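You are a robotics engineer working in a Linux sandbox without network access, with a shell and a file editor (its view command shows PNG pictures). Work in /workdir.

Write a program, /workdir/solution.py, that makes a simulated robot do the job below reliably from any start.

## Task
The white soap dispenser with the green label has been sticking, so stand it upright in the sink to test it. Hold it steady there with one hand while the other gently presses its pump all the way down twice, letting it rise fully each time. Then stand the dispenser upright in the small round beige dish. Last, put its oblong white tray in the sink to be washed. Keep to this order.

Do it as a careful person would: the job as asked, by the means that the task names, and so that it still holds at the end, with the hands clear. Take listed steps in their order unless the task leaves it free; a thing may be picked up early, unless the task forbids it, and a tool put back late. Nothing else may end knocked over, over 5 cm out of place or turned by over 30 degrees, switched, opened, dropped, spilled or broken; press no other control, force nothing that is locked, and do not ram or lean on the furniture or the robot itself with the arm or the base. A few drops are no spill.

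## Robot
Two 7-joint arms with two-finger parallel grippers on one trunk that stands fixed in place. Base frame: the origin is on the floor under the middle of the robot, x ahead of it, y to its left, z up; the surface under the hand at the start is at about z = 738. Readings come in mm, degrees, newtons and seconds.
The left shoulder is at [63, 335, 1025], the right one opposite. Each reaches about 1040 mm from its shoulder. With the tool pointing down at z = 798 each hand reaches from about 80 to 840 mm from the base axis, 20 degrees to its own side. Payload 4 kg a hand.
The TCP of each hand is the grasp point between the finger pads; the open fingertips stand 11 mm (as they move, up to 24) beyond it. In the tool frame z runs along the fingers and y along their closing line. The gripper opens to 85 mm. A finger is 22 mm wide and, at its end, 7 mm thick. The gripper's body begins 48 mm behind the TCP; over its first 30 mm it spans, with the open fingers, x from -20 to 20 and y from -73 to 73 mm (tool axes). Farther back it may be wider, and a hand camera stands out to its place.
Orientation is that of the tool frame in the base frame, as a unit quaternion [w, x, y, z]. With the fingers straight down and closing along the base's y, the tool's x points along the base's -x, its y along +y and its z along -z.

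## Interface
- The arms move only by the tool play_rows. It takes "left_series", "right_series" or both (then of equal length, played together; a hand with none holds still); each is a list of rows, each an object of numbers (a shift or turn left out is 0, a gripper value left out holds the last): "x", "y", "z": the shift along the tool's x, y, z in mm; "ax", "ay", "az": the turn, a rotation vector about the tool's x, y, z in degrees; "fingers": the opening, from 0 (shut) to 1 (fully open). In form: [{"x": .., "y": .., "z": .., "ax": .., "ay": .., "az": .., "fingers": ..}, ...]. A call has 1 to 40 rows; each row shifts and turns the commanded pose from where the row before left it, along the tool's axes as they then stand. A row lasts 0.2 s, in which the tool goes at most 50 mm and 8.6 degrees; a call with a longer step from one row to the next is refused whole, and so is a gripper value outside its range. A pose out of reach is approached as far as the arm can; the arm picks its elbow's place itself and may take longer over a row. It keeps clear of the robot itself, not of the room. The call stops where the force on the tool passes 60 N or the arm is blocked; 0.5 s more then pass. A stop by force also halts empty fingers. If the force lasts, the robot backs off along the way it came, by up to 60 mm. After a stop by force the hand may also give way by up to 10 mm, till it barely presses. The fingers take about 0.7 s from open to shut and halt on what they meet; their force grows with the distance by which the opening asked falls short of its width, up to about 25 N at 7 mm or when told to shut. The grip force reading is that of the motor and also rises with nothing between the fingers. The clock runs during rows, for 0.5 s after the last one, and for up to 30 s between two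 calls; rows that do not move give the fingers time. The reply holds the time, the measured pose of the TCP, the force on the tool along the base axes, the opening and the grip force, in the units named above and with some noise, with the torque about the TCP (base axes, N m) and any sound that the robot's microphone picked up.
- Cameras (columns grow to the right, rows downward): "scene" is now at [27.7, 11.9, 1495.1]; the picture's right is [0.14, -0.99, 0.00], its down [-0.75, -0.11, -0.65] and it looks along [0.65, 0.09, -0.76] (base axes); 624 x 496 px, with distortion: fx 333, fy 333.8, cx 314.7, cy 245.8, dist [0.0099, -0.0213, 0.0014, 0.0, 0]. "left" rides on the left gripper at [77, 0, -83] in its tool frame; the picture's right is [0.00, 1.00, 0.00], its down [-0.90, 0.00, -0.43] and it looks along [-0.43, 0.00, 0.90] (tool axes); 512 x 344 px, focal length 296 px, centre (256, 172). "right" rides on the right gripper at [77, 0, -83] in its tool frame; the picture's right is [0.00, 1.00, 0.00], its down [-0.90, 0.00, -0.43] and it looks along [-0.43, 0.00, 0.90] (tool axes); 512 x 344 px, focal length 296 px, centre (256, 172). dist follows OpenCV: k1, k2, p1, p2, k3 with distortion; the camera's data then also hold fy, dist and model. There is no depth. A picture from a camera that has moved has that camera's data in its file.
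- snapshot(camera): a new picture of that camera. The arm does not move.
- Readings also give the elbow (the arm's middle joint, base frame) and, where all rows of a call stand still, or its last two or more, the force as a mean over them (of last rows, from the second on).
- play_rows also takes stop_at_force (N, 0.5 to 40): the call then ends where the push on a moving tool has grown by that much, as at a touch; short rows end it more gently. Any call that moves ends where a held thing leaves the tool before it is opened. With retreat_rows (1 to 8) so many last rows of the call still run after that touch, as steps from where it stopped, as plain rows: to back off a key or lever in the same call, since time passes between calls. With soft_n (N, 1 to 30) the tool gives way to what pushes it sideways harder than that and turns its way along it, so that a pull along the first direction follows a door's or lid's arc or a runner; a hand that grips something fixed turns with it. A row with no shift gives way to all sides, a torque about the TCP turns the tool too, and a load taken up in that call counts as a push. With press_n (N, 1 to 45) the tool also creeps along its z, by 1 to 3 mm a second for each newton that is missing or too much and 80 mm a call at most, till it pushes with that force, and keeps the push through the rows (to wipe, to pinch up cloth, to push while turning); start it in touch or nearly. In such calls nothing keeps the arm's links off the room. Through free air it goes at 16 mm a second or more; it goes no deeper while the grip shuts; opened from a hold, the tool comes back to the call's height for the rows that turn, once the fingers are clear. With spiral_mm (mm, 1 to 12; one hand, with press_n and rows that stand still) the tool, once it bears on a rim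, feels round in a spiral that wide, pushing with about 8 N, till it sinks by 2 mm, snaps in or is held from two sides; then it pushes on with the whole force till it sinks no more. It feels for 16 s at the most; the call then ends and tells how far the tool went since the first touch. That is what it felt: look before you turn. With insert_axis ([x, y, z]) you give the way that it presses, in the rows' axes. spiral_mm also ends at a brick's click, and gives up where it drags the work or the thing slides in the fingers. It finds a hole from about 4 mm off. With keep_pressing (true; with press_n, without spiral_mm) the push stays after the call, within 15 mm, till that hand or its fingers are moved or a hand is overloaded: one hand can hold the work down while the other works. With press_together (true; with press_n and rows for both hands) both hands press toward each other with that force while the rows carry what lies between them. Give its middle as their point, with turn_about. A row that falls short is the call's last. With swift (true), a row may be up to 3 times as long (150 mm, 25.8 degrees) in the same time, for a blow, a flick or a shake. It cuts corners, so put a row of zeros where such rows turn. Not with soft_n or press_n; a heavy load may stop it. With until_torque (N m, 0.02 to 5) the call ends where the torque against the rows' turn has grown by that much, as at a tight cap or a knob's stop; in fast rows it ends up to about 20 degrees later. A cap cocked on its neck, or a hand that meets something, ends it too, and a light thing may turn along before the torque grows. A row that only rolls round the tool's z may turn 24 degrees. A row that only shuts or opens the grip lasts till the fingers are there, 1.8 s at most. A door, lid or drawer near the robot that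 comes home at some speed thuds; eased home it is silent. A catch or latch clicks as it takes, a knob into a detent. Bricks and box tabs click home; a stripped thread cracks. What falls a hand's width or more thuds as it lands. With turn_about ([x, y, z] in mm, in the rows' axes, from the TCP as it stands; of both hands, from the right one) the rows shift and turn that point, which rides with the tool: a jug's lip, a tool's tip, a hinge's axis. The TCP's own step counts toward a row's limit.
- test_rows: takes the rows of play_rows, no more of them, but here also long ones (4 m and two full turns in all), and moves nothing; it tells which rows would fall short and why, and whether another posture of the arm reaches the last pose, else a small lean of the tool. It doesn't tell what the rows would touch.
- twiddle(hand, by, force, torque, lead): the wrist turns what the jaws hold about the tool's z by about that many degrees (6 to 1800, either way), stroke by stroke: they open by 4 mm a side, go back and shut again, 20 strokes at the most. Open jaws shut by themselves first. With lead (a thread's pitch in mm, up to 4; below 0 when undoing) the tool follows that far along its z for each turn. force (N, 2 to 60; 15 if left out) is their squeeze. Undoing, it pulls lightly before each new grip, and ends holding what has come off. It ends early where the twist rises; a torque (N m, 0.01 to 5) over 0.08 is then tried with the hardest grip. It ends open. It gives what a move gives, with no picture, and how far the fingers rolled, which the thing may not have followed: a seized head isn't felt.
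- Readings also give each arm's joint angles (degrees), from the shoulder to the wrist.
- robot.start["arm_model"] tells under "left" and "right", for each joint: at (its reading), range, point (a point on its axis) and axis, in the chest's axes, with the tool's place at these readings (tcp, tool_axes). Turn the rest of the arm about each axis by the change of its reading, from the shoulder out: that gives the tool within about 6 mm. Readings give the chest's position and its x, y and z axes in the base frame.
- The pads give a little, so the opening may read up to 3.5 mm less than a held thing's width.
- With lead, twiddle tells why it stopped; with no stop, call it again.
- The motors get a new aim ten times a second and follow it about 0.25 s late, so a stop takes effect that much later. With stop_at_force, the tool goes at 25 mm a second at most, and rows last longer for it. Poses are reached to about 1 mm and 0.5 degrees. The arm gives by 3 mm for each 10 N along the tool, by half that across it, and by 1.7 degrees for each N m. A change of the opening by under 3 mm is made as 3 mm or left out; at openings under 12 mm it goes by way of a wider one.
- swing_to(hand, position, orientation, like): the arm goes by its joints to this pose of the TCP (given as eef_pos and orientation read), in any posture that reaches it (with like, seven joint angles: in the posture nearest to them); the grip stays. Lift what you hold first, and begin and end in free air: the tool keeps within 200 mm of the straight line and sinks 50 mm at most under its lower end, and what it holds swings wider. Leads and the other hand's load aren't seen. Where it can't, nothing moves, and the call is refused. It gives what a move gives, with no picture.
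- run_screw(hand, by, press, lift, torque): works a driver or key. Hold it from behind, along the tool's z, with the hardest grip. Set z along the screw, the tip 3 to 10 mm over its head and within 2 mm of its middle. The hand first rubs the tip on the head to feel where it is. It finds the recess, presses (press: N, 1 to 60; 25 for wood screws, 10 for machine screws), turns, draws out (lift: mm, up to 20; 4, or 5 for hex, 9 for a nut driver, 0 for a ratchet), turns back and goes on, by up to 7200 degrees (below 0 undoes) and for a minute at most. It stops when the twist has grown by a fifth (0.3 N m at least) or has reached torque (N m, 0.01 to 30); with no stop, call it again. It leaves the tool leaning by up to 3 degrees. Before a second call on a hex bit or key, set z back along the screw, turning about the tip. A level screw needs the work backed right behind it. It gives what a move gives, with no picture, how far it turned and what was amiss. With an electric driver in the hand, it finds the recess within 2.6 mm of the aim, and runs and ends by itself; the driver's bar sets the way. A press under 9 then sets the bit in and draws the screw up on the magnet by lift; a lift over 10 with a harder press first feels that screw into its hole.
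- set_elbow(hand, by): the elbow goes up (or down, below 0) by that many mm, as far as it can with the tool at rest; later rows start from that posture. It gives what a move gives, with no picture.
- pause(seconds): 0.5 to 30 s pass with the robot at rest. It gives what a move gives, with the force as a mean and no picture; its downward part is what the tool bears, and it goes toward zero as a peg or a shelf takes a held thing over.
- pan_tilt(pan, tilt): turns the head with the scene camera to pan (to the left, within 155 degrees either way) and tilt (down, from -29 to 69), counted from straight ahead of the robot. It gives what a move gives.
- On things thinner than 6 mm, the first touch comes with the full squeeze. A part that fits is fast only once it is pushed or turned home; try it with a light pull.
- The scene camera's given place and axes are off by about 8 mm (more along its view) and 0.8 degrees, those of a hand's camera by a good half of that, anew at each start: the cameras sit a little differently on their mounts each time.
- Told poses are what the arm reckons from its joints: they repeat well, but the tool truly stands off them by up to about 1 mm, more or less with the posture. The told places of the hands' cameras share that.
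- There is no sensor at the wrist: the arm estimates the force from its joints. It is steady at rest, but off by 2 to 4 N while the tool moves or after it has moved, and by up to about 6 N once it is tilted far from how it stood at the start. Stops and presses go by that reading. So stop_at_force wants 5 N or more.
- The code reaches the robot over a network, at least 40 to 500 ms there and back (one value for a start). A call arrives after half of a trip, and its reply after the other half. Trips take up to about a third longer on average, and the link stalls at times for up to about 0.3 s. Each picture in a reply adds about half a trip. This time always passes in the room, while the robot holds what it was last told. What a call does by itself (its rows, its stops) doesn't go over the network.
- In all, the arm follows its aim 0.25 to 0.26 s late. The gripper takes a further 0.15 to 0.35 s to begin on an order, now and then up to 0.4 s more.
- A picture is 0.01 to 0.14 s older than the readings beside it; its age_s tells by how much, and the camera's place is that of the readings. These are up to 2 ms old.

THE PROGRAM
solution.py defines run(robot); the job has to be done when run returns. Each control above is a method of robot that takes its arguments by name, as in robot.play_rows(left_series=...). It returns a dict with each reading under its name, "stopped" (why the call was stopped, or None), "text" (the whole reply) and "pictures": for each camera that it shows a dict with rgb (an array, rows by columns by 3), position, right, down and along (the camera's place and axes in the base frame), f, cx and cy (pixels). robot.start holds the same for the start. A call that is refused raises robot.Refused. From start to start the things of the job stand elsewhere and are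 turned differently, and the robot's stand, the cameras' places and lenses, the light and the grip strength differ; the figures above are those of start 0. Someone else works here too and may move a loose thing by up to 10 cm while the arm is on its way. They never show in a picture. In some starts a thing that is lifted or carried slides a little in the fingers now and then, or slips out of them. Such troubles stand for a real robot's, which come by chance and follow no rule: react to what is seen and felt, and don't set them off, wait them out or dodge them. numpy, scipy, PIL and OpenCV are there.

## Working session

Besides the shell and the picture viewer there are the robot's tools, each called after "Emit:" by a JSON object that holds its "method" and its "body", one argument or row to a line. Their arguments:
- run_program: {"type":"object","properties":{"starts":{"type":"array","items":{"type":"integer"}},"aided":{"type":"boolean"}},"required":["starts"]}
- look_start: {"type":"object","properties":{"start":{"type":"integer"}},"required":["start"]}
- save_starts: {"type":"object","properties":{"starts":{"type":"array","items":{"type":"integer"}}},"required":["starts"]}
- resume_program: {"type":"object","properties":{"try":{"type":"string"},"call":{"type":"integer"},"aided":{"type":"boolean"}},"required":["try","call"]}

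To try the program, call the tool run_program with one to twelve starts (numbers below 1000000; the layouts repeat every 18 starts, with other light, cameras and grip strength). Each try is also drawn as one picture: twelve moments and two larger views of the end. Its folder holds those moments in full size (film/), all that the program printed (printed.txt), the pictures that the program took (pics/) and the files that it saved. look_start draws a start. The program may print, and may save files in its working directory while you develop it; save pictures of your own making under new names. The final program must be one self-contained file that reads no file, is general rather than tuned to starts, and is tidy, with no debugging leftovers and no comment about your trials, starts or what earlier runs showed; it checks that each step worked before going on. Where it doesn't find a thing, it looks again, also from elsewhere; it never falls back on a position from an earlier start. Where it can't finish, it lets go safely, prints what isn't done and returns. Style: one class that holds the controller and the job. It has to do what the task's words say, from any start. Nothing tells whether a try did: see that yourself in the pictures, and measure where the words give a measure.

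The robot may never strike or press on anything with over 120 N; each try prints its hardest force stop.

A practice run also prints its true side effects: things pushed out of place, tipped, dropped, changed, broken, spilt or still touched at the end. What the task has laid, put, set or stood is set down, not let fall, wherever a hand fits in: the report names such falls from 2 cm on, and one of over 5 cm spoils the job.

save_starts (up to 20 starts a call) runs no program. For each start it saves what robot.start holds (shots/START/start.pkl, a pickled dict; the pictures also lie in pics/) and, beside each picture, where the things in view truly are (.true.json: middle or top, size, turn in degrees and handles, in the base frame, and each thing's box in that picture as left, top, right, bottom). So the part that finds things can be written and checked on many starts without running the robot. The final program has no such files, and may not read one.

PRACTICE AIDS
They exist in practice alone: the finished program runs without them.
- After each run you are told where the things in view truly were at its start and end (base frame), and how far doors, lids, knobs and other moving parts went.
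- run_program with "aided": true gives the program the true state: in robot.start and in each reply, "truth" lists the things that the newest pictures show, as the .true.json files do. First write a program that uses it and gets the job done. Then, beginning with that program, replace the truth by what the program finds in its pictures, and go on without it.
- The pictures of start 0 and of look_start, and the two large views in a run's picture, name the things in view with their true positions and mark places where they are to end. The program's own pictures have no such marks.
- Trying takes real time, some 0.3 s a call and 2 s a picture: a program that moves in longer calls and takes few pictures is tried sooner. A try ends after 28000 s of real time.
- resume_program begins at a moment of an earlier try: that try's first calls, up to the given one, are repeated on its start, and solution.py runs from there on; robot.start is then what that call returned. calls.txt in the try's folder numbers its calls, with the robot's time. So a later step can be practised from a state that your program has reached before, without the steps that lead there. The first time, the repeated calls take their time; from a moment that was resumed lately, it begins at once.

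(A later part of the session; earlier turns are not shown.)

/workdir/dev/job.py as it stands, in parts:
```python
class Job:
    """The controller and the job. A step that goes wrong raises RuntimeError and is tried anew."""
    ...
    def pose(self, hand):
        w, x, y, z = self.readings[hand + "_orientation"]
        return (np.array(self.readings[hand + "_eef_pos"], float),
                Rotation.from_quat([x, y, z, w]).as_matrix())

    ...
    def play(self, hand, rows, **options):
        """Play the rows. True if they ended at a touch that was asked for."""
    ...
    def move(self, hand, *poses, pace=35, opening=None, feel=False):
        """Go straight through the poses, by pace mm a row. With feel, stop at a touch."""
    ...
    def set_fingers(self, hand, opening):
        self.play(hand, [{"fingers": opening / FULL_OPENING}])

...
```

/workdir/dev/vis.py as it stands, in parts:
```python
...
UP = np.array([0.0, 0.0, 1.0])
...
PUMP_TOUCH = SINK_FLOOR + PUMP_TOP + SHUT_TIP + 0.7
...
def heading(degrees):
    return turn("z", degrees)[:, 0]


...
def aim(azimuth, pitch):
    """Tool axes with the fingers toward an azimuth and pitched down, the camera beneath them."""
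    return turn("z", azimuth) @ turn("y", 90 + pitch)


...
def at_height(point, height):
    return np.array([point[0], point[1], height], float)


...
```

Emit:
{"method": "run_program", "body": {
  "starts": [36,37,38,39,40,41,42,43,44,45,46,47],
  "aided": true
}}

```text
start 36: the program ran to its end; ended at 166 s after 108 calls; force stops 0; side effects: none; picture: runs/017_start36/film.png
truly, at the start (base frame, mm): soap dispenser middle [750.0, 75.0, 991.0], turned -90.0 degrees; kitchen sink top [512.0, -160.0, 738.0], turned 0.0 degrees; soap dispenser pump middle [750.0, 85.0, 1081.0], slid to -0.0 (shut 0.0, open 13.0); spoon dish middle [421.0, 497.0, 929.0], turned -145.0 degrees; soap tray middle [750.0, 30.0, 928.0], turned 0.0 degrees; faucet spout middle [683.0, -289.0, 1228.0], turned to 60.0 degrees (shut 0.0, open 60.0)
truly, at the end (base frame, mm): soap dispenser middle [421.0, 497.0, 990.0], turned -12.0 degrees; kitchen sink top [512.0, -160.0, 738.0], turned 0.0 degrees; soap dispenser pump middle [412.0, 499.0, 1079.0], slid to -0.0 (shut 0.0, open 13.0); spoon dish middle [421.0, 497.0, 929.0], turned -145.0 degrees; soap tray middle [519.0, -9.0, 747.0], turned -1.0 degrees; faucet spout middle [683.0, -289.0, 1228.0], turned to 60.0 degrees (shut 0.0, open 60.0); faucet lever middle [740.0, -283.0, 998.0], turned to 0.0 degrees (shut 0.0, open 45.0); left tip-out tray middle [247.0, 88.0, 747.0], turned to -0.0 degrees (shut 0.0, open 40.0); dish brush middle [695.0, 376.0, 1039.0], turned -135.0 degrees; bottle brush middle [751.0, 364.0, 1037.0], turned 41.0 degrees
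truly, parts that move: soap dispenser pump slides from 0 (shut) to 13 (open) mm: -0 at the start, -0 to 13 on the way, -0 at the end; faucet spout turns from 0 (shut) to 60 (open) degrees: 60 at the start, 60 to 60 on the way, 60 at the end; faucet lever turns from 0 (shut) to 45 (open) degrees: 0 at the start, 0 to 0 on the way, 0 at the end; sink window left crank turns from 0 (shut) to 720 (open) degrees: 0 at the start, 0 to 0 on the way, 0 at the end; left tip-out tray turns from 0 (shut) to 40 (open) degrees: -0 at the start, -0 to -0 on the way, -0 at the end; right tip-out tray turns from 0 (shut) to 40 (open) degrees: -0 at the start, -0 to -0 on the way, -0 at the end
90 Trying to put the tray in the sink: the tray is no longer where it was seen.
108 The job is done.

start 37: the program ran to its end; ended at 172 s after 106 calls; force stops 0; side effects: none; picture: runs/017_start37/film.png
truly, at the start (base frame, mm): soap dispenser middle [800.0, 75.0, 991.0], turned -90.0 degrees; kitchen sink top [562.0, -160.0, 738.0], turned 0.0 degrees; soap dispenser pump middle [800.0, 85.0, 1081.0], slid to -0.0 (shut 0.0, open 13.0); spoon dish middle [401.0, 488.0, 929.0], turned -82.0 degrees; soap tray middle [800.0, 30.0, 928.0], turned 0.0 degrees; faucet spout middle [733.0, -289.0, 1228.0], turned to 60.0 degrees (shut 0.0, open 60.0)
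truly, at the end (base frame, mm): soap dispenser middle [404.0, 486.0, 990.0], turned -3.0 degrees; kitchen sink top [562.0, -160.0, 738.0], turned 0.0 degrees; soap dispenser pump middle [394.0, 486.0, 1079.0], slid to -0.0 (shut 0.0, open 13.0); spoon dish middle [401.0, 488.0, 929.0], turned -82.0 degrees; soap tray middle [557.0, -5.0, 747.0], turned -1.0 degrees; faucet spout middle [733.0, -289.0, 1228.0], turned to 60.0 degrees (shut 0.0, open 60.0); sink stopper middle [800.0, 205.0, 933.0], turned 0.0 degrees; left tip-out tray middle [297.0, 88.0, 747.0], turned to -0.0 degrees (shut 0.0, open 40.0); faucet lever middle [790.0, -283.0, 998.0], turned to 0.0 degrees (shut 0.0, open 45.0); dish brush middle [745.0, 376.0, 1039.0], turned -135.0 degrees; bottle brush middle [801.0, 364.0, 1037.0], turned 41.0 degrees
truly, parts that move: soap dispenser pump slides from 0 (shut) to 13 (open) mm: -0 at the start, -0 to 11.4 on the way, -0 at the end; faucet spout turns from 0 (shut) to 60 (open) degrees: 60 at the start, 60 to 60 on the way, 60 at the end; faucet lever turns from 0 (shut) to 45 (open) degrees: 0 at the start, 0 to 0 on the way, 0 at the end; sink window left crank turns from 0 (shut) to 720 (open) degrees: 0 at the start, 0 to 0 on the way, 0 at the end; left tip-out tray turns from 0 (shut) to 40 (open) degrees: -0 at the start, -0 to -0 on the way, -0 at the end; right tip-out tray turns from 0 (shut) to 40 (open) degrees: -0 at the start, -0 to -0 on the way, -0 at the end
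88 Trying to put the tray in the sink: the tray is no longer where it was seen.
106 The job is done.

start 38: the program ran to its end; ended at 188 s after 103 calls; force stops 0; side effects: none; picture: runs/017_start38/film.png
truly, at the start (base frame, mm): soap dispenser middle [736.0, 29.0, 991.0], turned -80.0 degrees; kitchen sink top [512.0, -160.0, 738.0], turned 0.0 degrees; soap dispenser pump middle [734.0, 39.0, 1081.0], slid to -0.0 (shut 0.0, open 13.0); spoon dish middle [323.0, 481.0, 929.0], turned -109.0 degrees; soap tray middle [744.0, -15.0, 928.0], turned 10.0 degrees; faucet spout middle [683.0, -289.0, 1228.0], turned to 60.0 degrees (shut 0.0, open 60.0)
truly, at the end (base frame, mm): soap dispenser middle [325.0, 481.0, 990.0], turned 11.0 degrees; kitchen sink top [512.0, -160.0, 738.0], turned 0.0 degrees; soap dispenser pump middle [315.0, 479.0, 1079.0], slid to -0.0 (shut 0.0, open 13.0); spoon dish middle [323.0, 481.0, 929.0], turned -109.0 degrees; soap tray middle [532.0, -15.0, 747.0], turned -1.0 degrees; faucet spout middle [683.0, -289.0, 1228.0], turned to 60.0 degrees (shut 0.0, open 60.0); faucet lever middle [740.0, -283.0, 998.0], turned to 0.0 degrees (shut 0.0, open 45.0); dish brush middle [695.0, 376.0, 1039.0], turned -135.0 degrees; left tip-out tray middle [247.0, 88.0, 747.0], turned to -0.0 degrees (shut 0.0, open 40.0); bottle brush middle [751.0, 364.0, 1037.0], turned 41.0 degrees; stoneware crock middle [725.0, 390.0, 986.0], turned 0.0 degrees
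truly, parts that move: soap dispenser pump slides from 0 (shut) to 13 (open) mm: -0 at the start, -0 to 13 on the way, -0 at the end; faucet spout turns from 0 (shut) to 60 (open) degrees: 60 at the start, 60 to 60 on the way, 60 at the end; faucet lever turns from 0 (shut) to 45 (open) degrees: 0 at the start, 0 to 0 on the way, 0 at the end; left tip-out tray turns from 0 (shut) to 40 (open) degrees: -0 at the start, -0 to -0 on the way, -0 at the end; right tip-out tray turns from 0 (shut) to 40 (open) degrees: -0 at the start, -0 to -0 on the way, -0 at the end
103 The job is done.

start 39: the program ran to its end; ended at 164 s after 103 calls; force stops 0; side effects: none; picture: runs/017_start39/film.png
truly, at the start (base frame, mm): soap dispenser middle [800.0, 75.0, 991.0], turned -90.0 degrees; kitchen sink top [562.0, -160.0, 738.0], turned 0.0 degrees; soap dispenser pump middle [800.0, 85.0, 1081.0], slid to -0.0 (shut 0.0, open 13.0); spoon dish middle [351.0, 421.0, 929.0], turned -82.0 degrees; soap tray middle [800.0, 30.0, 928.0], turned 0.0 degrees; faucet spout middle [733.0, -289.0, 1228.0], turned to 60.0 degrees (shut 0.0, open 60.0)
truly, at the end (base frame, mm): soap dispenser middle [352.0, 422.0, 990.0], turned 3.0 degrees; kitchen sink top [562.0, -160.0, 738.0], turned 0.0 degrees; soap dispenser pump middle [342.0, 422.0, 1079.0], slid to -0.0 (shut 0.0, open 13.0); spoon dish middle [351.0, 421.0, 929.0], turned -82.0 degrees; soap tray middle [559.0, 4.0, 747.0], turned -1.0 degrees; sink stopper middle [800.0, 205.0, 933.0], turned 0.0 degrees; faucet spout middle [733.0, -289.0, 1228.0], turned to 60.0 degrees (shut 0.0, open 60.0); left tip-out tray middle [297.0, 88.0, 747.0], turned to -0.0 degrees (shut 0.0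, open 40.0); dish brush middle [745.0, 376.0, 1039.0], turned -135.0 degrees; faucet lever middle [790.0, -283.0, 998.0], turned to 0.0 degrees (shut 0.0, open 45.0); bottle brush middle [801.0, 364.0, 1037.0], turned 41.0 degrees; stoneware crock middle [775.0, 390.0, 986.0], turned 0.0 degrees
truly, parts that move: soap dispenser pump slides from 0 (shut) to 13 (open) mm: -0 at the start, -0 to 13 on the way, -0 at the end; faucet spout turns from 0 (shut) to 60 (open) degrees: 60 at the start, 60 to 60 on the way, 60 at the end; faucet lever turns from 0 (shut) to 45 (open) degrees: 0 at the start, 0 to 0 on the way, 0 at the end; sink window left crank turns from 0 (shut) to 720 (open) degrees: 0 at the start, 0 to 0 on the way, 0 at the end; left tip-out tray turns from 0 (shut) to 40 (open) degrees: -0 at the start, -0 to -0 on the way, -0 at the end; right tip-out tray turns from 0 (shut) to 40 (open) degrees: -0 at the start, -0 to -0 on the way, -0 at the end
103 The job is done.

start 40: the program ran to its end; ended at 190 s after 104 calls; force stops 0; side effects: none; picture: runs/017_start40/film.png
truly, at the start (base frame, mm): soap dispenser middle [743.0, -65.0, 991.0], turned 102.0 degrees; kitchen sink top [512.0, -160.0, 738.0], turned 0.0 degrees; soap dispenser pump middle [745.0, -75.0, 1081.0], slid to -0.0 (shut 0.0, open 13.0); spoon dish middle [466.0, 431.0, 929.0], turned -78.0 degrees; soap tray middle [734.0, -21.0, 928.0], turned -168.0 degrees; faucet spout middle [683.0, -289.0, 1228.0], turned to 60.0 degrees (shut 0.0, open 60.0); dish brush middle [695.0, 376.0, 1039.0], turned -135.0 degrees
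truly, at the end (base frame, mm): kitchen sink top [512.0, -160.0, 738.0], turned 0.0 degrees; soap tray middle [508.0, -18.0, 747.0], turned 180.0 degrees; faucet spout middle [683.0, -289.0, 1228.0], turned to 60.0 degrees (shut 0.0, open 60.0); faucet lever middle [740.0, -283.0, 998.0], turned to 0.0 degrees (shut 0.0, open 45.0); left tip-out tray middle [247.0, 88.0, 747.0], turned to -0.0 degrees (shut 0.0, open 40.0); bottle brush middle [751.0, 364.0, 1037.0], turned 41.0 degrees
truly, parts that move: soap dispenser pump slides from 0 (shut) to 13 (open) mm: -0 at the start, -0 to 13 on the way, -0 at the end; faucet spout turns from 0 (shut) to 60 (open) degrees: 60 at the start, 60 to 60 on the way, 60 at the end; faucet lever turns from 0 (shut) to 45 (open) degrees: 0 at the start, 0 to 0 on the way, 0 at the end; sink window left crank turns from 0 (shut) to 720 (open) degrees: 0 at the start, 0 to 0 on the way, 0 at the end; left tip-out tray turns from 0 (shut) to 40 (open) degrees: -0 at the start, -0 to -0 on the way, -0 at the end; right tip-out tray turns from 0 (shut) to 40 (open) degrees: -0 at the start, -0 to -0 on the way, -0 at the end
104 The job is done.

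start 41: the program ran to its end; ended at 176 s after 117 calls; force stops 0; side effects: none; picture: runs/017_start41/film.png
truly, at the start (base frame, mm): soap dispenser middle [800.0, 75.0, 991.0], turned -90.0 degrees; kitchen sink top [562.0, -160.0, 738.0], turned 0.0 degrees; soap dispenser pump middle [800.0, 85.0, 1081.0], slid to -0.0 (shut 0.0, open 13.0); spoon dish middle [400.0, 428.0, 929.0], turned -171.0 degrees; soap tray middle [800.0, 30.0, 928.0], turned 0.0 degrees; faucet spout middle [733.0, -289.0, 1228.0], turned to 60.0 degrees (shut 0.0, open 60.0)
truly, at the end (base frame, mm): soap dispenser middle [402.0, 425.0, 990.0], turned -5.0 degrees; kitchen sink top [562.0, -160.0, 738.0], turned 0.0 degrees; soap dispenser pump middle [392.0, 426.0, 1079.0], slid to -0.0 (shut 0.0, open 13.0); spoon dish middle [400.0, 428.0, 929.0], turned -171.0 degrees; soap tray middle [578.0, -20.0, 747.0], turned -1.0 degrees; faucet spout middle [733.0, -289.0, 1228.0], turned to 60.0 degrees (shut 0.0, open 60.0); faucet lever middle [790.0, -283.0, 998.0], turned to 0.0 degrees (shut 0.0, open 45.0); dish brush middle [745.0, 376.0, 1039.0], turned -135.0 degrees; left tip-out tray middle [297.0, 88.0, 747.0], turned to -0.0 degrees (shut 0.0, open 40.0); bottle brush middle [801.0, 364.0, 1037.0], turned 41.0 degrees
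truly, parts that move: soap dispenser pump slides from 0 (shut) to 13 (open) mm: -0 at the start, -0 to 13 on the way, -0 at the end; faucet spout turns from 0 (shut) to 60 (open) degrees: 60 at the start, 60 to 60 on the way, 60 at the end; faucet lever turns from 0 (shut) to 45 (open) degrees: 0 at the start, 0 to 0 on the way, 0 at the end; sink window left crank turns from 0 (shut) to 720 (open) degrees: 0 at the start, 0 to 0 on the way, 0 at the end; left tip-out tray turns from 0 (shut) to 40 (open) degrees: -0 at the start, -0 to -0 on the way, -0 at the end; right tip-out tray turns from 0 (shut) to 40 (open) degrees: -0 at the start, -0 to -0 on the way, -0 at the end
99 Trying to put the tray in the sink: the tray is no longer where it was seen.
117 The job is done.

start 42: the program ran to its end; ended at 220 s after 115 calls; force stops 0; side effects: none; picture: runs/017_start42/film.png
truly, at the start (base frame, mm): soap dispenser middle [800.0, 75.0, 991.0], turned -90.0 degrees; kitchen sink top [562.0, -160.0, 738.0], turned 0.0 degrees; soap dispenser pump middle [800.0, 85.0, 1081.0], slid to -0.0 (shut 0.0, open 13.0); spoon dish middle [502.0, 617.0, 929.0], turned -103.0 degrees; soap tray middle [800.0, 30.0, 928.0], turned 0.0 degrees; faucet spout middle [733.0, -289.0, 1228.0], turned to 60.0 degrees (shut 0.0, open 60.0)
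truly, at the end (base frame, mm): soap dispenser middle [502.0, 619.0, 990.0], turned -27.0 degrees; kitchen sink top [562.0, -160.0, 738.0], turned 0.0 degrees; soap dispenser pump middle [493.0, 623.0, 1079.0], slid to -0.0 (shut 0.0, open 13.0); spoon dish middle [502.0, 617.0, 929.0], turned -103.0 degrees; soap tray middle [552.0, -10.0, 747.0], turned 0.0 degrees; faucet spout middle [733.0, -289.0, 1228.0], turned to 60.0 degrees (shut 0.0, open 60.0); sink stopper middle [800.0, 205.0, 933.0], turned 0.0 degrees; left tip-out tray middle [297.0, 88.0, 747.0], turned to -0.0 degrees (shut 0.0, open 40.0); faucet lever middle [790.0, -283.0, 998.0], turned to 0.0 degrees (shut 0.0, open 45.0); dish brush middle [745.0, 376.0, 1039.0], turned -135.0 degrees; bottle brush middle [801.0, 364.0, 1037.0], turned 41.0 degrees
truly, parts that move: soap dispenser pump slides from 0 (shut) to 13 (open) mm: -0 at the start, -0 to 13 on the way, -0 at the end; faucet spout turns from 0 (shut) to 60 (open) degrees: 60 at the start, 60 to 60 on the way, 60 at the end; faucet lever turns from 0 (shut) to 45 (open) degrees: 0 at the start, 0 to 0 on the way, 0 at the end; sink window left crank turns from 0 (shut) to 720 (open) degrees: 0 at the start, 0 to 0 on the way, 0 at the end; left tip-out tray turns from 0 (shut) to 40 (open) degrees: -0 at the start, -0 to -0 on the way, -0 at the end; right tip-out tray turns from 0 (shut) to 40 (open) degrees: -0 at the start, -0 to -0 on the way, -0 at the end
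22 Trying to stand the dispenser in the sink: the dispenser slid down in the fingers.
115 The job is done.

start 43: the program ran to its end; ended at 174 s after 99 calls; force stops 0; side effects: none; picture: runs/017_start43/film.png
truly, at the start (base frame, mm): soap dispenser middle [735.0, -32.0, 991.0], turned 90.0 degrees; kitchen sink top [512.0, -160.0, 738.0], turned 0.0 degrees; soap dispenser pump middle [735.0, -42.0, 1081.0], slid to -0.0 (shut 0.0, open 13.0); spoon dish middle [422.0, 324.0, 929.0], turned -77.0 degrees; soap tray middle [735.0, 13.0, 928.0], turned -180.0 degrees; faucet spout middle [683.0, -289.0, 1228.0], turned to 60.0 degrees (shut 0.0, open 60.0)
truly, at the end (base frame, mm): kitchen sink top [512.0, -160.0, 738.0], turned 0.0 degrees; soap tray middle [503.0, -19.0, 747.0], turned 179.0 degrees; faucet spout middle [683.0, -289.0, 1228.0], turned to 60.0 degrees (shut 0.0, open 60.0); sink stopper middle [750.0, 205.0, 933.0], turned 0.0 degrees; left tip-out tray middle [247.0, 88.0, 747.0], turned to -0.0 degrees (shut 0.0, open 40.0); faucet lever middle [740.0, -283.0, 998.0], turned to 0.0 degrees (shut 0.0, open 45.0); bottle brush middle [751.0, 364.0, 1037.0], turned 41.0 degrees
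truly, parts that move: soap dispenser pump slides from 0 (shut) to 13 (open) mm: -0 at the start, -0 to 13 on the way, -0 at the end; faucet spout turns from 0 (shut) to 60 (open) degrees: 60 at the start, 60 to 60 on the way, 60 at the end; faucet lever turns from 0 (shut) to 45 (open) degrees: 0 at the start, 0 to 0 on the way, 0 at the end; sink window left crank turns from 0 (shut) to 720 (open) degrees: 0 at the start, 0 to 0 on the way, 0 at the end; left tip-out tray turns from 0 (shut) to 40 (open) degrees: -0 at the start, -0 to -0 on the way, -0 at the end; right tip-out tray turns from 0 (shut) to 40 (open) degrees: -0 at the start, -0 to -0 on the way, -0 at the end
99 The job is done.

start 44: the program ran to its end; ended at 163 s after 109 calls; force stops 0; side effects: none; picture: runs/017_start44/film.png
truly, at the start (base frame, mm): soap dispenser middle [790.0, -89.0, 991.0], turned 85.0 degrees; kitchen sink top [562.0, -160.0, 738.0], turned 0.0 degrees; soap dispenser pump middle [789.0, -99.0, 1081.0], slid to -0.0 (shut 0.0, open 13.0); spoon dish middle [371.0, 371.0, 929.0], turned -78.0 degrees; soap tray middle [794.0, -44.0, 928.0], turned 175.0 degrees; faucet spout middle [733.0, -289.0, 1228.0], turned to 60.0 degrees (shut 0.0, open 60.0)
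truly, at the end (base frame, mm): soap dispenser middle [373.0, 371.0, 990.0], turned 165.0 degrees; kitchen sink top [562.0, -160.0, 738.0], turned 0.0 degrees; soap dispenser pump middle [382.0, 368.0, 1079.0], slid to -0.0 (shut 0.0, open 13.0); spoon dish middle [371.0, 371.0, 929.0], turned -78.0 degrees; soap tray middle [565.0, -12.0, 747.0], turned 180.0 degrees; faucet spout middle [733.0, -289.0, 1228.0], turned to 60.0 degrees (shut 0.0, open 60.0); faucet lever middle [790.0, -283.0, 998.0], turned to 0.0 degrees (shut 0.0, open 45.0); left tip-out tray middle [297.0, 88.0, 747.0], turned to -0.0 degrees (shut 0.0, open 40.0); dish brush middle [745.0, 376.0, 1039.0], turned -135.0 degrees; bottle brush middle [801.0, 364.0, 1037.0], turned 41.0 degrees
truly, parts that move: soap dispenser pump slides from 0 (shut) to 13 (open) mm: -0 at the start, -0 to 13 on the way, -0 at the end; faucet spout turns from 0 (shut) to 60 (open) degrees: 60 at the start, 60 to 60 on the way, 60 at the end; faucet lever turns from 0 (shut) to 45 (open) degrees: 0 at the start, 0 to 0 on the way, 0 at the end; sink window left crank turns from 0 (shut) to 720 (open) degrees: 0 at the start, 0 to 0 on the way, 0 at the end; left tip-out tray turns from 0 (shut) to 40 (open) degrees: -0 at the start, -0 to -0 on the way, -0 at the end; right tip-out tray turns from 0 (shut) to 40 (open) degrees: -0 at the start, -0 to -0 on the way, -0 at the end
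109 The job is done.

start 45: the program ran to its end; ended at 164 s after 107 calls; force stops 0; side effects: none; picture: runs/017_start45/film.png
truly, at the start (base frame, mm): soap dispenser middle [800.0, 75.0, 991.0], turned -90.0 degrees; kitchen sink top [562.0, -160.0, 738.0], turned 0.0 degrees; soap dispenser pump middle [800.0, 85.0, 1081.0], slid to -0.0 (shut 0.0, open 13.0); spoon dish middle [380.0, 500.0, 929.0], turned -147.0 degrees; soap tray middle [800.0, 30.0, 928.0], turned 0.0 degrees; faucet spout middle [733.0, -289.0, 1228.0], turned to 60.0 degrees (shut 0.0, open 60.0)
truly, at the end (base frame, mm): soap dispenser middle [382.0, 503.0, 990.0], turned -6.0 degrees; kitchen sink top [562.0, -160.0, 738.0], turned 0.0 degrees; soap dispenser pump middle [372.0, 504.0, 1079.0], slid to -0.0 (shut 0.0, open 13.0); spoon dish middle [380.0, 500.0, 929.0], turned -147.0 degrees; soap tray middle [579.0, -16.0, 747.0], turned -1.0 degrees; sink stopper middle [800.0, 205.0, 933.0], turned 0.0 degrees; faucet spout middle [733.0, -289.0, 1228.0], turned to 60.0 degrees (shut 0.0, open 60.0); faucet lever middle [790.0, -283.0, 998.0], turned to 0.0 degrees (shut 0.0, open 45.0); dish brush middle [745.0, 376.0, 1039.0], turned -135.0 degrees; left tip-out tray middle [297.0, 88.0, 747.0], turned to -0.0 degrees (shut 0.0, open 40.0); bottle brush middle [801.0, 364.0, 1037.0], turned 41.0 degrees
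truly, parts that move: soap dispenser pump slides from 0 (shut) to 13 (open) mm: -0 at the start, -0 to 13 on the way, -0 at the end; faucet spout turns from 0 (shut) to 60 (open) degrees: 60 at the start, 60 to 60 on the way, 60 at the end; faucet lever turns from 0 (shut) to 45 (open) degrees: 0 at the start, 0 to 0 on the way, 0 at the end; sink window left crank turns from 0 (shut) to 720 (open) degrees: 0 at the start, 0 to 0 on the way, 0 at the end; left tip-out tray turns from 0 (shut) to 40 (open) degrees: -0 at the start, -0 to -0 on the way, -0 at the end; right tip-out tray turns from 0 (shut) to 40 (open) degrees: -0 at the start, -0 to -0 on the way, -0 at the end
107 The job is done.

start 46: the program ran to its end; ended at 177 s after 104 calls; force stops 0; side effects: none; picture: runs/017_start46/film.png
truly, at the start (base frame, mm): soap dispenser middle [750.0, 75.0, 991.0], turned -90.0 degrees; kitchen sink top [512.0, -160.0, 738.0], turned 0.0 degrees; soap dispenser pump middle [750.0, 85.0, 1081.0], slid to -0.0 (shut 0.0, open 13.0); spoon dish middle [382.0, 451.0, 929.0], turned -47.0 degrees; soap tray middle [750.0, 30.0, 928.0], turned 0.0 degrees; faucet spout middle [683.0, -289.0, 1228.0], turned to 60.0 degrees (shut 0.0, open 60.0)
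truly, at the end (base frame, mm): soap dispenser middle [384.0, 453.0, 990.0], turned -9.0 degrees; kitchen sink top [512.0, -160.0, 738.0], turned 0.0 degrees; soap dispenser pump middle [374.0, 454.0, 1079.0], slid to -0.0 (shut 0.0, open 13.0); spoon dish middle [382.0, 451.0, 929.0], turned -47.0 degrees; soap tray middle [521.0, -15.0, 747.0], turned -1.0 degrees; faucet spout middle [683.0, -289.0, 1228.0], turned to 60.0 degrees (shut 0.0, open 60.0); faucet lever middle [740.0, -283.0, 998.0], turned to 0.0 degrees (shut 0.0, open 45.0); left tip-out tray middle [247.0, 88.0, 747.0], turned to -0.0 degrees (shut 0.0, open 40.0); dish brush middle [695.0, 376.0, 1039.0], turned -135.0 degrees; bottle brush middle [751.0, 364.0, 1037.0], turned 41.0 degrees
truly, parts that move: soap dispenser pump slides from 0 (shut) to 13 (open) mm: -0 at the start, -0 to 13 on the way, -0 at the end; faucet spout turns from 0 (shut) to 60 (open) degrees: 60 at the start, 60 to 60 on the way, 60 at the end; faucet lever turns from 0 (shut) to 45 (open) degrees: 0 at the start, 0 to 0 on the way, 0 at the end; sink window left crank turns from 0 (shut) to 720 (open) degrees: 0 at the start, 0 to 0 on the way, 0 at the end; left tip-out tray turns from 0 (shut) to 40 (open) degrees: -0 at the start, -0 to -0 on the way, -0 at the end; right tip-out tray turns from 0 (shut) to 40 (open) degrees: -0 at the start, -0 to -0 on the way, -0 at the end
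104 The job is done.

start 47: the program ran to its end; ended at 202 s after 117 calls; force stops 0; side effects: none; picture: runs/017_start47/film.png
truly, at the start (base frame, mm): soap dispenser middle [800.0, 75.0, 991.0], turned -90.0 degrees; kitchen sink top [562.0, -160.0, 738.0], turned 0.0 degrees; soap dispenser pump middle [800.0, 85.0, 1081.0], slid to -0.0 (shut 0.0, open 13.0); spoon dish middle [505.0, 543.0, 929.0], turned 69.0 degrees; soap tray middle [800.0, 30.0, 928.0], turned 0.0 degrees; faucet spout middle [733.0, -289.0, 1228.0], turned to 60.0 degrees (shut 0.0, open 60.0)
truly, at the end (base frame, mm): soap dispenser middle [506.0, 545.0, 990.0], turned -17.0 degrees; kitchen sink top [562.0, -160.0, 738.0], turned 0.0 degrees; soap dispenser pump middle [496.0, 548.0, 1079.0], slid to -0.0 (shut 0.0, open 13.0); spoon dish middle [505.0, 543.0, 929.0], turned 69.0 degrees; soap tray middle [579.0, -16.0, 747.0], turned 0.0 degrees; faucet spout middle [733.0, -289.0, 1228.0], turned to 60.0 degrees (shut 0.0, open 60.0); faucet lever middle [790.0, -283.0, 998.0], turned to 0.0 degrees (shut 0.0, open 45.0); dish brush middle [745.0, 376.0, 1039.0], turned -135.0 degrees; left tip-out tray middle [297.0, 88.0, 747.0], turned to -0.0 degrees (shut 0.0, open 40.0); bottle brush middle [801.0, 364.0, 1037.0], turned 41.0 degrees
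truly, parts that move: soap dispenser pump slides from 0 (shut) to 13 (open) mm: -0 at the start, -0 to 13 on the way, -0 at the end; faucet spout turns from 0 (shut) to 60 (open) degrees: 60 at the start, 60 to 60 on the way, 60 at the end; faucet lever turns from 0 (shut) to 45 (open) degrees: 0 at the start, 0 to 0 on the way, 0 at the end; sink window left crank turns from 0 (shut) to 720 (open) degrees: 0 at the start, 0 to 0 on the way, 0 at the end; left tip-out tray turns from 0 (shut) to 40 (open) degrees: -0 at the start, -0 to -0 on the way, -0 at the end; right tip-out tray turns from 0 (shut) to 40 (open) degrees: -0 at the start, -0 to -0 on the way, -0 at the end
99 Trying to put the tray in the sink: the tray slipped out of the fingers.
117 The job is done.
```

```bash
cd /workdir; python3 dev/summ.py 017 | cut -c1-230; sed -n '/^28 /,/^68 /p' runs/017_start37/log.txt | cut -c1-140
```

```text
017_start36 sink [508.9, -161.4, 730.0] | pads 0.90 sink 0.74 dish 0.89 disp 0.81 held 0.85 pump 0.87 tray 0.91 | maxerr disp 3 held 3 dish 3 tray 2
    q [35, 2, -6, 36, -43, 19, -114] [74, 56, 63, 124, 137, 95, 109] press [(12, 913.6, 25), (12, 913.7, 25)] ['ink: the tray is no longer where it was seen.']
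017_start37 sink [545.8, -158.9, 736.6] | pads 0.92 sink 0.75 dish 0.87 disp 0.81 held 0.83 pump 0.80 tray 0.91 | maxerr disp 4 held 2 dish 2 tray 4
    q [30, 2, -4, 39, -53, 16, -108] [69, 60, 71, 125, 140, 100, 114] press [(11, 914.9, 22), (11, 915.0, 21)] ['ink: the tray is no longer where it was seen.']
017_start38 sink [525.0, -166.8, 733.3] | pads 0.94 sink 0.73 dish 0.90 disp 0.78 held 0.86 pump 0.80 tray 0.89 | maxerr disp 2 held 2 dish 2 tray 2
    q [40, 0, -4, 40, -50, 24, -115] [73, 58, 70, 128, 136, 99, 109] press [(13, 913.2, 29), (14, 913.1, 31)] []
017_start39 sink [551.3, -146.2, 737.2] | pads 0.92 sink 0.78 dish 0.87 disp 0.80 held 0.87 pump 0.81 tray 0.95 | maxerr disp 2 held 1 dish 3 tray 1
    q [36, 5, 7, 40, -64, -34, -103] [90, 76, 85, 123, 60, 102, 118] press [(13, 913.4, 26), (13, 913.5, 28)] []
017_start40 sink [500.8, -168.1, 743.5] | pads 0.92 sink 0.70 dish 0.94 disp 0.85 held 0.91 pump 0.84 tray 0.92 | maxerr disp 5 held 2 dish 1 tray 1
    q [32, 5, -16, 40, -30, 32, -124] [70, 54, 49, 121, 133, 94, 105] press [(14, 913.1, 28), (14, 913.0, 30)] []
017_start41 sink [569.2, -171.0, 743.5] | pads 0.92 sink 0.77 dish 0.87 disp 0.78 held 0.80 pump 0.86 tray 0.93 | maxerr disp 2 held 2 dish 3 tray 2
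    q [32, 5, -4, 37, -46, 16, -113] [64, 59, 64, 122, 137, 104, 116] press [(16, 913.5, 34), (16, 913.7, 36)] ['ink: the tray is no longer where it was seen.']
017_start42 sink [545.5, -158.6, 744.5] | pads 0.94 sink 0.74 dish 0.89 disp 0.81 held 0.87 pump 0.81 tray 0.93 | maxerr disp 2 held 2 dish 1 tray 2
    q [38, 4, 14, 40, -71, -32, -102] [92, 76, 93, 119, 68, 105, 118] press [(13, 913.5, 30), (14, 913.6, 27)] ['sink: the dispenser slid down in the fingers.']
017_start43 sink [493.7, -170.1, 747.8] | pads 0.90 sink 0.77 dish 0.86 disp 0.82 held 0.83 pump 0.80 tray 0.88 | maxerr disp 2 held 1 dish 3 tray 2
    q [37, 10, -13, 41, -30, 32, -124] [71, 52, 49, 118, 134, 98, 105] press [(11, 913.6, 24), (12, 913.5, 28)] []
017_start44 sink [558.6, -164.6, 737.1] | pads 0.94 sink 0.72 dish 0.87 disp 0.83 held 0.90 pump 0.81 tray 0.93 | maxerr disp 2 held 1 dish 2 tray 1
    q [40, 9, -8, 38, -47, 34, -112] [66, 58, 65, 117, 136, 101, 113] press [(16, 913.8, 39), (17, 913.9, 40)] []
017_start45 sink [570.9, -165.4, 739.3] | pads 0.92 sink 0.77 dish 0.92 disp 0.81 held 0.88 pump 0.80 tray 0.91 | maxerr disp 2 held 2 dish 2 tray 3
    q [32, 0, -2, 40, -50, 15, -111] [64, 58, 67, 127, 138, 103, 117] press [(16, 913.4, 36), (15, 913.8, 32)] []
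017_start46 sink [512.6, -168.2, 738.1] | pads 0.92 sink 0.74 dish 0.94 disp 0.83 held 0.90 pump 0.78 tray 0.92 | maxerr disp 2 held 2 dish 2 tray 2
    q [33, 3, -8, 39, -42, 21, -116] [72, 55, 60, 124, 135, 95, 108] press [(14, 912.8, 32), (14, 912.9, 32)] []
017_start47 sink [573.3, -169.5, 746.8] | pads 0.92 sink 0.77 dish 0.90 disp 0.81 held 0.88 pump 0.81 tray 0.94 | maxerr disp 2 held 2 dish 1 tray 1
    q [29, 4, -1, 38, -47, 15, -112] [64, 58, 65, 119, 137, 104, 117] press [(14, 913.6, 31), (15, 913.6, 29)] ['he sink: the tray slipped out of the fingers.']
28 play l 1 43.8 [631.7, -60.8, 857.1] F [-0.9, -1.3, 2.5] gap 30.4 q [44, 49, -2, 107, 139, 41, 20]  
29 play r 8 46.1 [557.1, -139.5, 1100.5] F [-1.0, -2.3, -1.6] gap 0.0 q [23, 31, 5, 54, -3, 95, 101]  
30 play r 12 49.2 [631.5, -60.0, 961.5] F [-0.9, -0.6, -1.1] gap 0.0 q [28, 49, 6, 46, -4, 85, 97]  
31 snap right
   SEE pump 31 [627.5, -58.1, 738.0] tilt 0 yaw 74 score 0.86 seen 0.88 ERR [-0.5, 0.9, 0.0] yaw -1 tilt 0
32 play r 4 51.2 [631.2, -60.2, 929.1] F [-0.7, -1.1, 0.1] gap 0.0 q [28, 50, 6, 51, -4, 80, 97]  
33 play r 2 52.3 [631.7, -60.2, 926.4] F [-1.6, -0.9, 1.2] gap 0.0 q [28, 50, 6, 51, -4, 79, 97]  
34 play r 2 53.4 [631.9, -59.6, 924.0] F [-1.5, -1.1, 4.1] gap 0.0 q [28, 50, 6, 51, -4, 78, 97]  
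35 play r 2 54.5 [632.0, -59.6, 921.7] F [-1.3, -1.2, 6.1] gap 0.0 q [28, 50, 6, 52, -4, 78, 97]  
36 play r 2 55.6 [631.9, -59.6, 919.5] F [-2.1, -1.6, 8.9] gap 0.0 q [28, 50, 6, 52, -4, 78, 97]  
37 play r 2 56.6 [632.0, -59.9, 918.0] F [-2.6, -1.5, 10.3] gap 0.0 q [28, 50, 6, 52, -4, 77, 97]  
38 play r 2 57.8 [632.3, -59.6, 917.4] F [-2.7, -1.5, 11.1] gap 0.0 q [28, 50, 6, 52, -4, 77, 97]  
39 play r 2 58.8 [632.2, -59.8, 916.3] F [-3.2, -1.4, 12.1] gap 0.0 q [27, 50, 6, 52, -4, 77, 97]  
40 play r 2 59.9 [632.3, -59.9, 915.4] F [-3.3, -1.5, 13.8] gap 0.0 q [27, 50, 6, 53, -4, 77, 97]  
41 play r 2 61.0 [632.4, -59.9, 915.3] F [-4.0, -1.9, 16.1] gap 0.0 q [27, 50, 5, 53, -4, 77, 97]  
42 play r 2 62.1 [632.1, -59.9, 915.1] F [-3.1, -1.7, 18.4] gap 0.0 q [27, 50, 5, 53, -4, 76, 97]  
43 play r 2 63.2 [632.5, -60.0, 914.9] F [-4.8, -2.5, 21.7] gap 0.0 q [27, 50, 5, 53, -4, 76, 97]  
44 play r 10 65.9 [631.8, -60.3, 928.8] F [-1.6, -0.7, -3.0] gap 0.0 q [27, 50, 5, 51, -4, 79, 97]  
45 play r 5 67.6 [631.6, -60.8, 962.7] F [-0.7, -0.5, -2.8] gap 0.0 q [27, 49, 5, 47, -4, 84, 97]  
46 paus l 0 69.2 [631.6, -61.0, 857.1] F [-1.0, -1.2, 0.6] gap 30.4 q [43, 49, -3, 107, 139, 41, 20]  
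47 snap right
   SEE pump 47 [627.4, -58.1, 737.4] tilt 0 yaw 74 score 0.80 seen 0.90 ERR [-0.6, 0.9, -0.6] yaw -1 tilt 0
48 play r 5 71.4 [630.9, -60.8, 928.8] F [-0.3, -0.7, 0.2] gap 0.0 q [27, 50, 4, 51, -3, 79, 97]  
49 play r 2 72.5 [631.2, -60.6, 925.9] F [-0.3, -0.5, 2.0] gap 0.0 q [27, 50, 4, 52, -3, 78, 97]  
50 play r 2 73.5 [631.2, -60.5, 923.8] F [-0.6, -1.1, 4.4] gap 0.0 q [27, 50, 4, 52, -3, 78, 97]  
51 play r 2 74.6 [631.3, -60.2, 921.8] F [-1.4, -1.8, 6.6] gap 0.0 q [27, 50, 4, 52, -3, 78, 97]  
52 play r 2 75.7 [631.5, -60.4, 919.4] F [-2.7, -2.5, 9.5] gap 0.0 q [27, 50, 6, 52, -4, 77, 98]  
53 play r 2 76.8 [631.8, -60.5, 918.4] F [-3.1, -3.0, 10.8] gap 0.0 q [27, 50, 6, 53, -4, 77, 98]  
54 play r 2 77.9 [631.8, -60.5, 917.0] F [-3.4, -2.7, 11.4] gap 0.0 q [27, 50, 6, 53, -4, 77, 98]  
55 play r 2 79.0 [631.2, -60.4, 916.1] F [-3.3, -2.0, 13.2] gap 0.0 q [27, 50, 6, 53, -4, 76, 98]  
56 play r 2 80.1 [631.4, -60.3, 915.4] F [-4.0, -2.4, 15.1] gap 0.0 q [27, 50, 6, 53, -4, 76, 98]  
57 play r 2 81.2 [631.6, -60.3, 915.2] F [-4.7, -3.0, 18.0] gap 0.0 q [27, 50, 6, 53, -4, 76, 98]  
58 play r 2 82.3 [631.7, -60.3, 915.1] F [-4.9, -3.6, 20.1] gap 0.0 q [27, 50, 6, 53, -4, 76, 98]  
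59 play r 2 83.3 [631.5, -60.3, 915.0] F [-4.6, -3.7, 21.2] gap 0.0 q [27, 50, 6, 54, -4, 76, 98]  
60 play r 10 86.0 [631.2, -61.0, 929.0] F [-1.6, -0.6, -1.6] gap 0.0 q [27, 50, 5, 51, -4, 79, 98]  
61 play r 5 87.7 [631.6, -61.2, 962.3] F [-0.6, -1.3, -2.5] gap 0.0 q [27, 49, 5, 46, -4, 85, 97]  
62 paus l 0 89.4 [631.7, -60.9, 857.1] F [0.4, 0.2, 1.8] gap 30.4 q [43, 50, -3, 107, 139, 42, 20]  
63 snap right
   SEE pump 63 [627.5, -58.1, 737.8] tilt 0 yaw 74 score 0.86 seen 0.89 ERR [-0.5, 0.9, -0.2] yaw -1 tilt 0
64 play r 10 92.6 [557.0, -138.8, 1099.8] F [-0.4, -0.8, -1.6] gap 0.0 q [24, 31, 6, 54, -4, 95, 101]  
65 play r 8 94.9 [379.6, -279.1, 1221.3] F [0.3, 0.4, -2.0] gap 0.0 q [9, 3, 1, 71, 0, 106, 161]  
66 play l 6 96.7 [630.9, -60.6, 907.3] F [1.0, -1.2, -2.8] gap 30.4 q [45, 43, -1, 107, 133, 36, 26]  
67 snap left
   SEE hang 67 [630.6, -60.9, 906.5] tilt 1 yaw 75 score 0.88 seen 0.38 ERR [1.6, -1.3, -0.5] yaw -0 tilt 0 slid 1
68 play l 31 104.5 [437.0, 350.4, 1099.8] F [0.4, -2.5, -2.4] gap 30.4 q [47, 4, 16, 110, 46, 74, 72]  
```

```bash
cd /workdir; cp solution.py dev/solution_017.py; sed -n 40,48p runs/017_start37/calls.txt | cut -c1-150; sed -n '/^20 /,/^28 /p' runs/017_start37/log.txt | cut -c1-150; cat > solution.py <<'E'
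def run(robot):
    def show(tag, r):
        t = {x['name']: x for x in r.get('truth', [])}
        print(tag, 'R', r['right_eef_pos'], r['right_contact_force'], 'L', r['left_eef_pos'], r['left_contact_force'], r['left_moment'], t.get('soap dispenser pump'))
    show('start', robot.start)
    for k in range(8):
        r = robot.play_rows(right_series=[{'z': 1.0}] * 2)
        s = robot.snapshot(camera='left') if k in (0, 3, 7) else r
        show(k, {**r, **s})
    r = robot.play_rows(right_series=[{'z': -5.0}] * 10)
    show('up', r)
E
```

```text
40 59.9 s play_rows
41 61.0 s play_rows
42 62.1 s play_rows
43 63.2 s play_rows
44 65.9 s play_rows
45 67.6 s play_rows
46 69.2 s pause
47 69.4 s snapshot
48 71.4 s play_rows
20 play l 1 33.9 [631.6, -60.0, 856.7] F [-0.7, -0.1, 2.5] gap 42.4 q [43, 49, -2, 107, 140, 41, 19]  
21 play l 1 34.7 [631.6, -58.9, 855.7] F [-0.3, -2.4, 2.1] gap 42.4 q [43, 49, -2, 107, 140, 42, 19]  
22 play l 1 36.0 [631.4, -59.7, 856.0] F [-0.7, -1.6, 1.3] gap 58.4 q [43, 49, -2, 107, 140, 41, 19]  
23 play l 5 37.7 [593.8, -48.8, 878.2] F [1.1, -1.0, 1.7] gap 58.4 q [45, 45, -3, 114, 138, 44, 18]  
24 snap left
   SEE disp 24 [631.9, -60.6, 738.6] tilt 0 yaw 76 score 0.81 seen 0.77 ERR [2.9, -2.6, 0.6] yaw 1 tilt 0
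25 play l 1 39.4 [594.7, -49.2, 877.7] F [-1.4, -0.3, 2.1] gap 58.4 q [45, 45, -3, 114, 138, 44, 19]  
26 snap left
   SEE disp 26 [631.5, -60.6, 738.7] tilt 0 yaw 75 score 0.82 seen 0.77 ERR [2.5, -2.6, 0.7] yaw -0 tilt 0
27 play l 5 41.8 [631.8, -60.7, 857.3] F [-0.1, -1.2, 1.9] gap 58.4 q [43, 49, -3, 107, 139, 41, 20]  
28 play l 1 43.8 [631.7, -60.8, 857.1] F [-0.9, -1.3, 2.5] gap 30.4 q [44, 49, -2, 107, 139, 41, 20]  
```

Emit:
{"method": "resume_program", "body": {
  "try": "017_start37",
  "call": 39,
  "aided": true
}}

```text
start 37: the program ran to its end; ended at 71 s after 12 calls; force stops 0; side effects: sink soap is still touched; picture: runs/018_start37/film.png
truly, at the start (base frame, mm): soap dispenser middle [800.0, 75.0, 991.0], turned -90.0 degrees; kitchen sink top [562.0, -160.0, 738.0], turned 0.0 degrees; soap dispenser pump middle [800.0, 85.0, 1081.0], slid to -0.0 (shut 0.0, open 13.0); spoon dish middle [401.0, 488.0, 929.0], turned -82.0 degrees; soap tray middle [800.0, 30.0, 928.0], turned 0.0 degrees; faucet spout middle [733.0, -289.0, 1228.0], turned to 60.0 degrees (shut 0.0, open 60.0)
truly, at the end (base frame, mm): soap dispenser middle [628.0, -59.0, 807.0], turned -105.0 degrees; kitchen sink top [562.0, -160.0, 738.0], turned 0.0 degrees; soap dispenser pump middle [631.0, -50.0, 897.0], slid to -0.0 (shut 0.0, open 13.0); spoon dish middle [401.0, 488.0, 929.0], turned -82.0 degrees; soap tray middle [800.0, 30.0, 928.0], turned 0.0 degrees; faucet lever middle [790.0, -283.0, 998.0], turned to 0.0 degrees (shut 0.0, open 45.0); faucet spout middle [733.0, -289.0, 1228.0], turned to 60.0 degrees (shut 0.0, open 60.0); left tip-out tray middle [297.0, 88.0, 747.0], turned to -0.0 degrees (shut 0.0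, open 40.0)
truly, parts that move: soap dispenser pump slides from 0 (shut) to 13 (open) mm: -0 at the start, -0 to 11.9 on the way, -0 at the end; faucet spout turns from 0 (shut) to 60 (open) degrees: 60 at the start, 60 to 60 on the way, 60 at the end; faucet lever turns from 0 (shut) to 45 (open) degrees: 0 at the start, 0 to 0 on the way, 0 at the end; sink window left crank turns from 0 (shut) to 720 (open) degrees: 0 at the start, 0 to 0 on the way, 0 at the end; left tip-out tray turns from 0 (shut) to 40 (open) degrees: -0 at the start, -0 to -0 on the way, -0 at the end; right tip-out tray turns from 0 (shut) to 40 (open) degrees: -0 at the start, -0 to -0 on the way, -0 at the end
ap dispenser pump', 'centre': [631.0, -49.0, 886.0], 'handles': [[629.0, -59.0, 892.0]], 'moves': 'slides', 'axis': [0.0, 0.0, -1.0], 'now': 10.9, 'shut_open': [0.0, 13.0]}
1 R [632.0, -59.9, 915.2] [-2.5, -1.5, 16.2] L [632.2, -60.4, 856.7] [0.5, 1.1, 2.9] [-0.1, 0.43, 0.05] {'name': 'soap dispenser pump', 'centre': [631.0, -49.0, 885.0], 'handles': [[629.0, -59.0, 892.0]], 'moves': 'slides', 'axis': [0.0, 0.0, -1.0], 'now': 11.1, 'shut_open': [0.0, 13.0]}
2 R [632.5, -59.7, 915.1] [-4.4, -2.6, 19.3] L [632.6, -60.4, 856.8] [1.9, 0.7, 2.4] [-0.13, 0.46, 0.04] {'name': 'soap dispenser pump', 'centre': [632.0, -49.0, 885.0], 'handles': [[629.0, -59.0, 892.0]], 'moves': 'slides', 'axis': [0.0, 0.0, -1.0], 'now': 11.2, 'shut_open': [0.0, 13.0]}
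3 R [632.3, -59.7, 915.0] [-3.7, -2.2, 20.2] L [632.5, -60.4, 856.8] [1.5, 0.9, 2.6] [-0.15, 0.41, 0.06] {'name': 'soap dispenser pump', 'centre': [632.0, -49.0, 885.0], 'handles': [[629.0, -59.0, 892.0]], 'moves': 'slides', 'axis': [0.0, 0.0, -1.0], 'now': 11.3, 'shut_open': [0.0, 13.0]}
4 R [632.3, -59.8, 914.9] [-4.1, -2.5, 22.9] L [632.6, -60.4, 856.8] [1.5, 1.0, 2.5] [-0.15, 0.37, 0.04] {'name': 'soap dispenser pump', 'centre': [632.0, -49.0, 885.0], 'handles': [[629.0, -59.0, 892.0]], 'moves': 'slides', 'axis': [0.0, 0.0, -1.0], 'now': 11.4, 'shut_open': [0.0, 13.0]}
5 R [632.6, -59.8, 914.7] [-4.9, -3.0, 25.5] L [632.8, -60.4, 856.8] [2.1, 0.5, 2.5] [-0.15, 0.38, 0.08] {'name': 'soap dispenser pump', 'centre': [632.0, -49.0, 885.0], 'handles': [[630.0, -59.0, 892.0]], 'moves': 'slides', 'axis': [-0.01, 0.0, -1.0], 'now': 11.5, 'shut_open': [0.0, 13.0]}
6 R [632.9, -59.9, 914.6] [-5.6, -3.5, 28.1] L [632.8, -60.5, 856.9] [2.7, 0.7, 2.6] [-0.2, 0.37, 0.03] {'name': 'soap dispenser pump', 'centre': [632.0, -49.0, 885.0], 'handles': [[630.0, -59.0, 891.0]], 'moves': 'slides', 'axis': [-0.01, 0.0, -1.0], 'now': 11.7, 'shut_open': [0.0, 13.0]}
7 R [633.2, -59.9, 914.5] [-6.1, -3.7, 30.2] L [633.0, -60.5, 857.0] [3.7, -0.1, 2.9] [-0.17, 0.38, 0.07] {'name': 'soap dispenser pump', 'centre': [633.0, -49.0, 885.0], 'handles': [[630.0, -59.0, 891.0]], 'moves': 'slides', 'axis': [-0.01, 0.0, -1.0], 'now': 11.9, 'shut_open': [0.0, 13.0]}
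up R [631.2, -60.4, 941.3] [-0.6, -0.4, -1.8] L [631.6, -61.2, 856.9] [0.1, -0.7, 1.4] [-0.06, 0.31, 0.03] {'name': 'soap dispenser pump', 'centre': [631.0, -50.0, 897.0], 'handles': [[628.0, -60.0, 903.0]], 'moves': 'slides', 'axis': [0.0, 0.0, -1.0], 'now': -0.0, 'shut_open': [0.0, 13.0]}
```

```bash
cd /workdir; ls runs/018_start37/pics; python3 - <<'E'
import cv2,glob,numpy as np
fs=sorted(glob.glob('runs/018_start37/pics/*left.png'))[-3:]
ims=[cv2.resize(cv2.imread(f)[::-1,::-1][0:200,130:382],None,fx=3,fy=3,interpolation=cv2.INTER_CUBIC) for f in (fs[0],fs[-1])]
im=np.hstack(ims); im=(255*(im/255.)**0.55).astype(np.uint8)
cv2.imwrite('view/a.png',im)
E
```

```text
052_left.json
052_left.png
056_left.json
056_left.png
062_left.json
062_left.png
```

View /workdir/view/a.png

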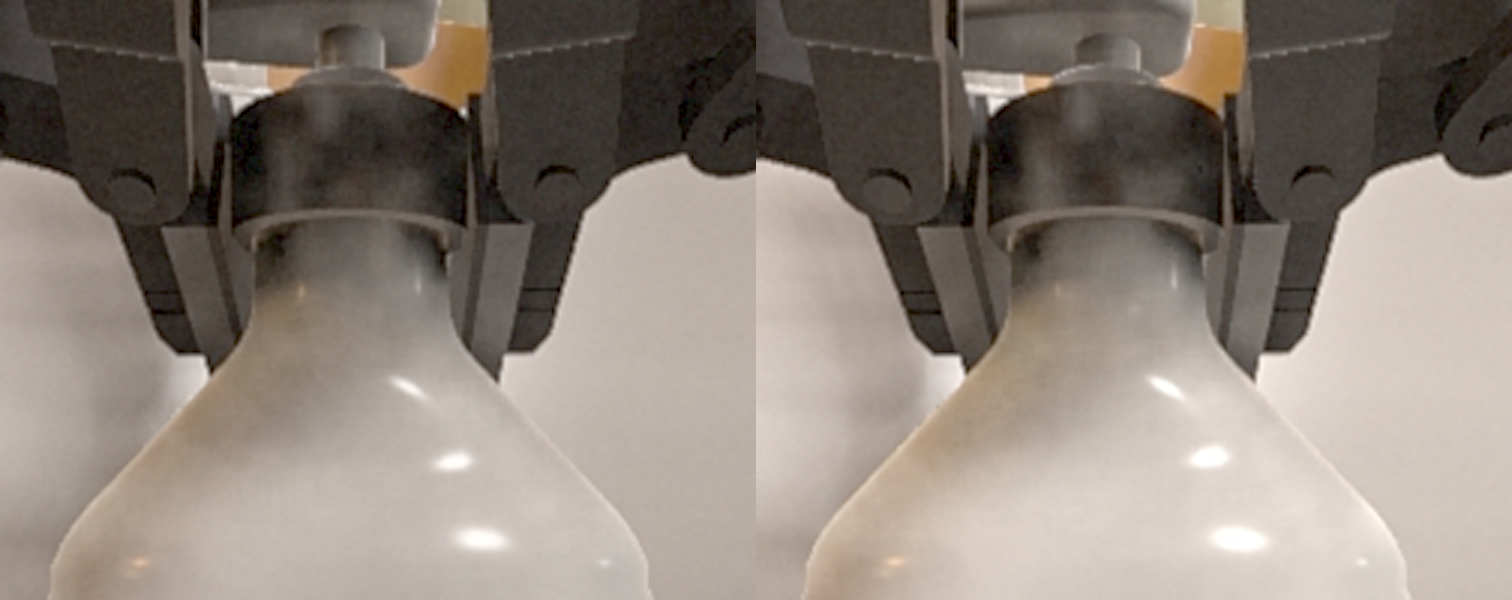

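```bash
cd /workdir; cat dev/vis.py dev/job.py > solution.py; cat >> solution.py <<'E'


def run(robot):
    j = Job(robot)
    j.readings.update(robot.pause(seconds=0.5))
    over, raxes = j.pose('right')
    def truth():
        t = {x['name']: x for x in robot.snapshot(camera='left')['truth']}
        return t
    for fwd, dz, az in ((3.5, 1, -15), (0, 1, -15), (0, 0, -15), (0, -2, -15), (-4, 0, -15), (-8, 0, -15), (4, 0, 5), (7, 2, 5), (4, 0, -5)):
        j.set_fingers('left', 50)
        b = truth()['soap dispenser']
        c = np.array([*b['centre'][:2], 856.0])
        j.move('left', (c + fwd * heading(az) + dz * UP, aim(az, 30)), pace=5)
        j.set_fingers('left', 0)
        j.move('right', (at_height(c, PUMP_TOUCH + 3), raxes), pace=8)
        j.play('right', [{'z': 2.0}] * 17)
        t = truth(); r = j.readings
        print((fwd, dz, az), 'now', t['soap dispenser pump']['now'], 'Rz', r['right_eef_pos'][2], r['right_contact_force'][2], 'L', r['left_eef_pos'], r['left_finger_gap'], t['soap dispenser']['centre'], t['soap dispenser']['yaw'], np.round(r['left_joint angles']))
        j.play('right', [{'z': -3.4}] * 10)
        j.move('right', (over, raxes), pace=8)
E
```

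```text
(no output)
```

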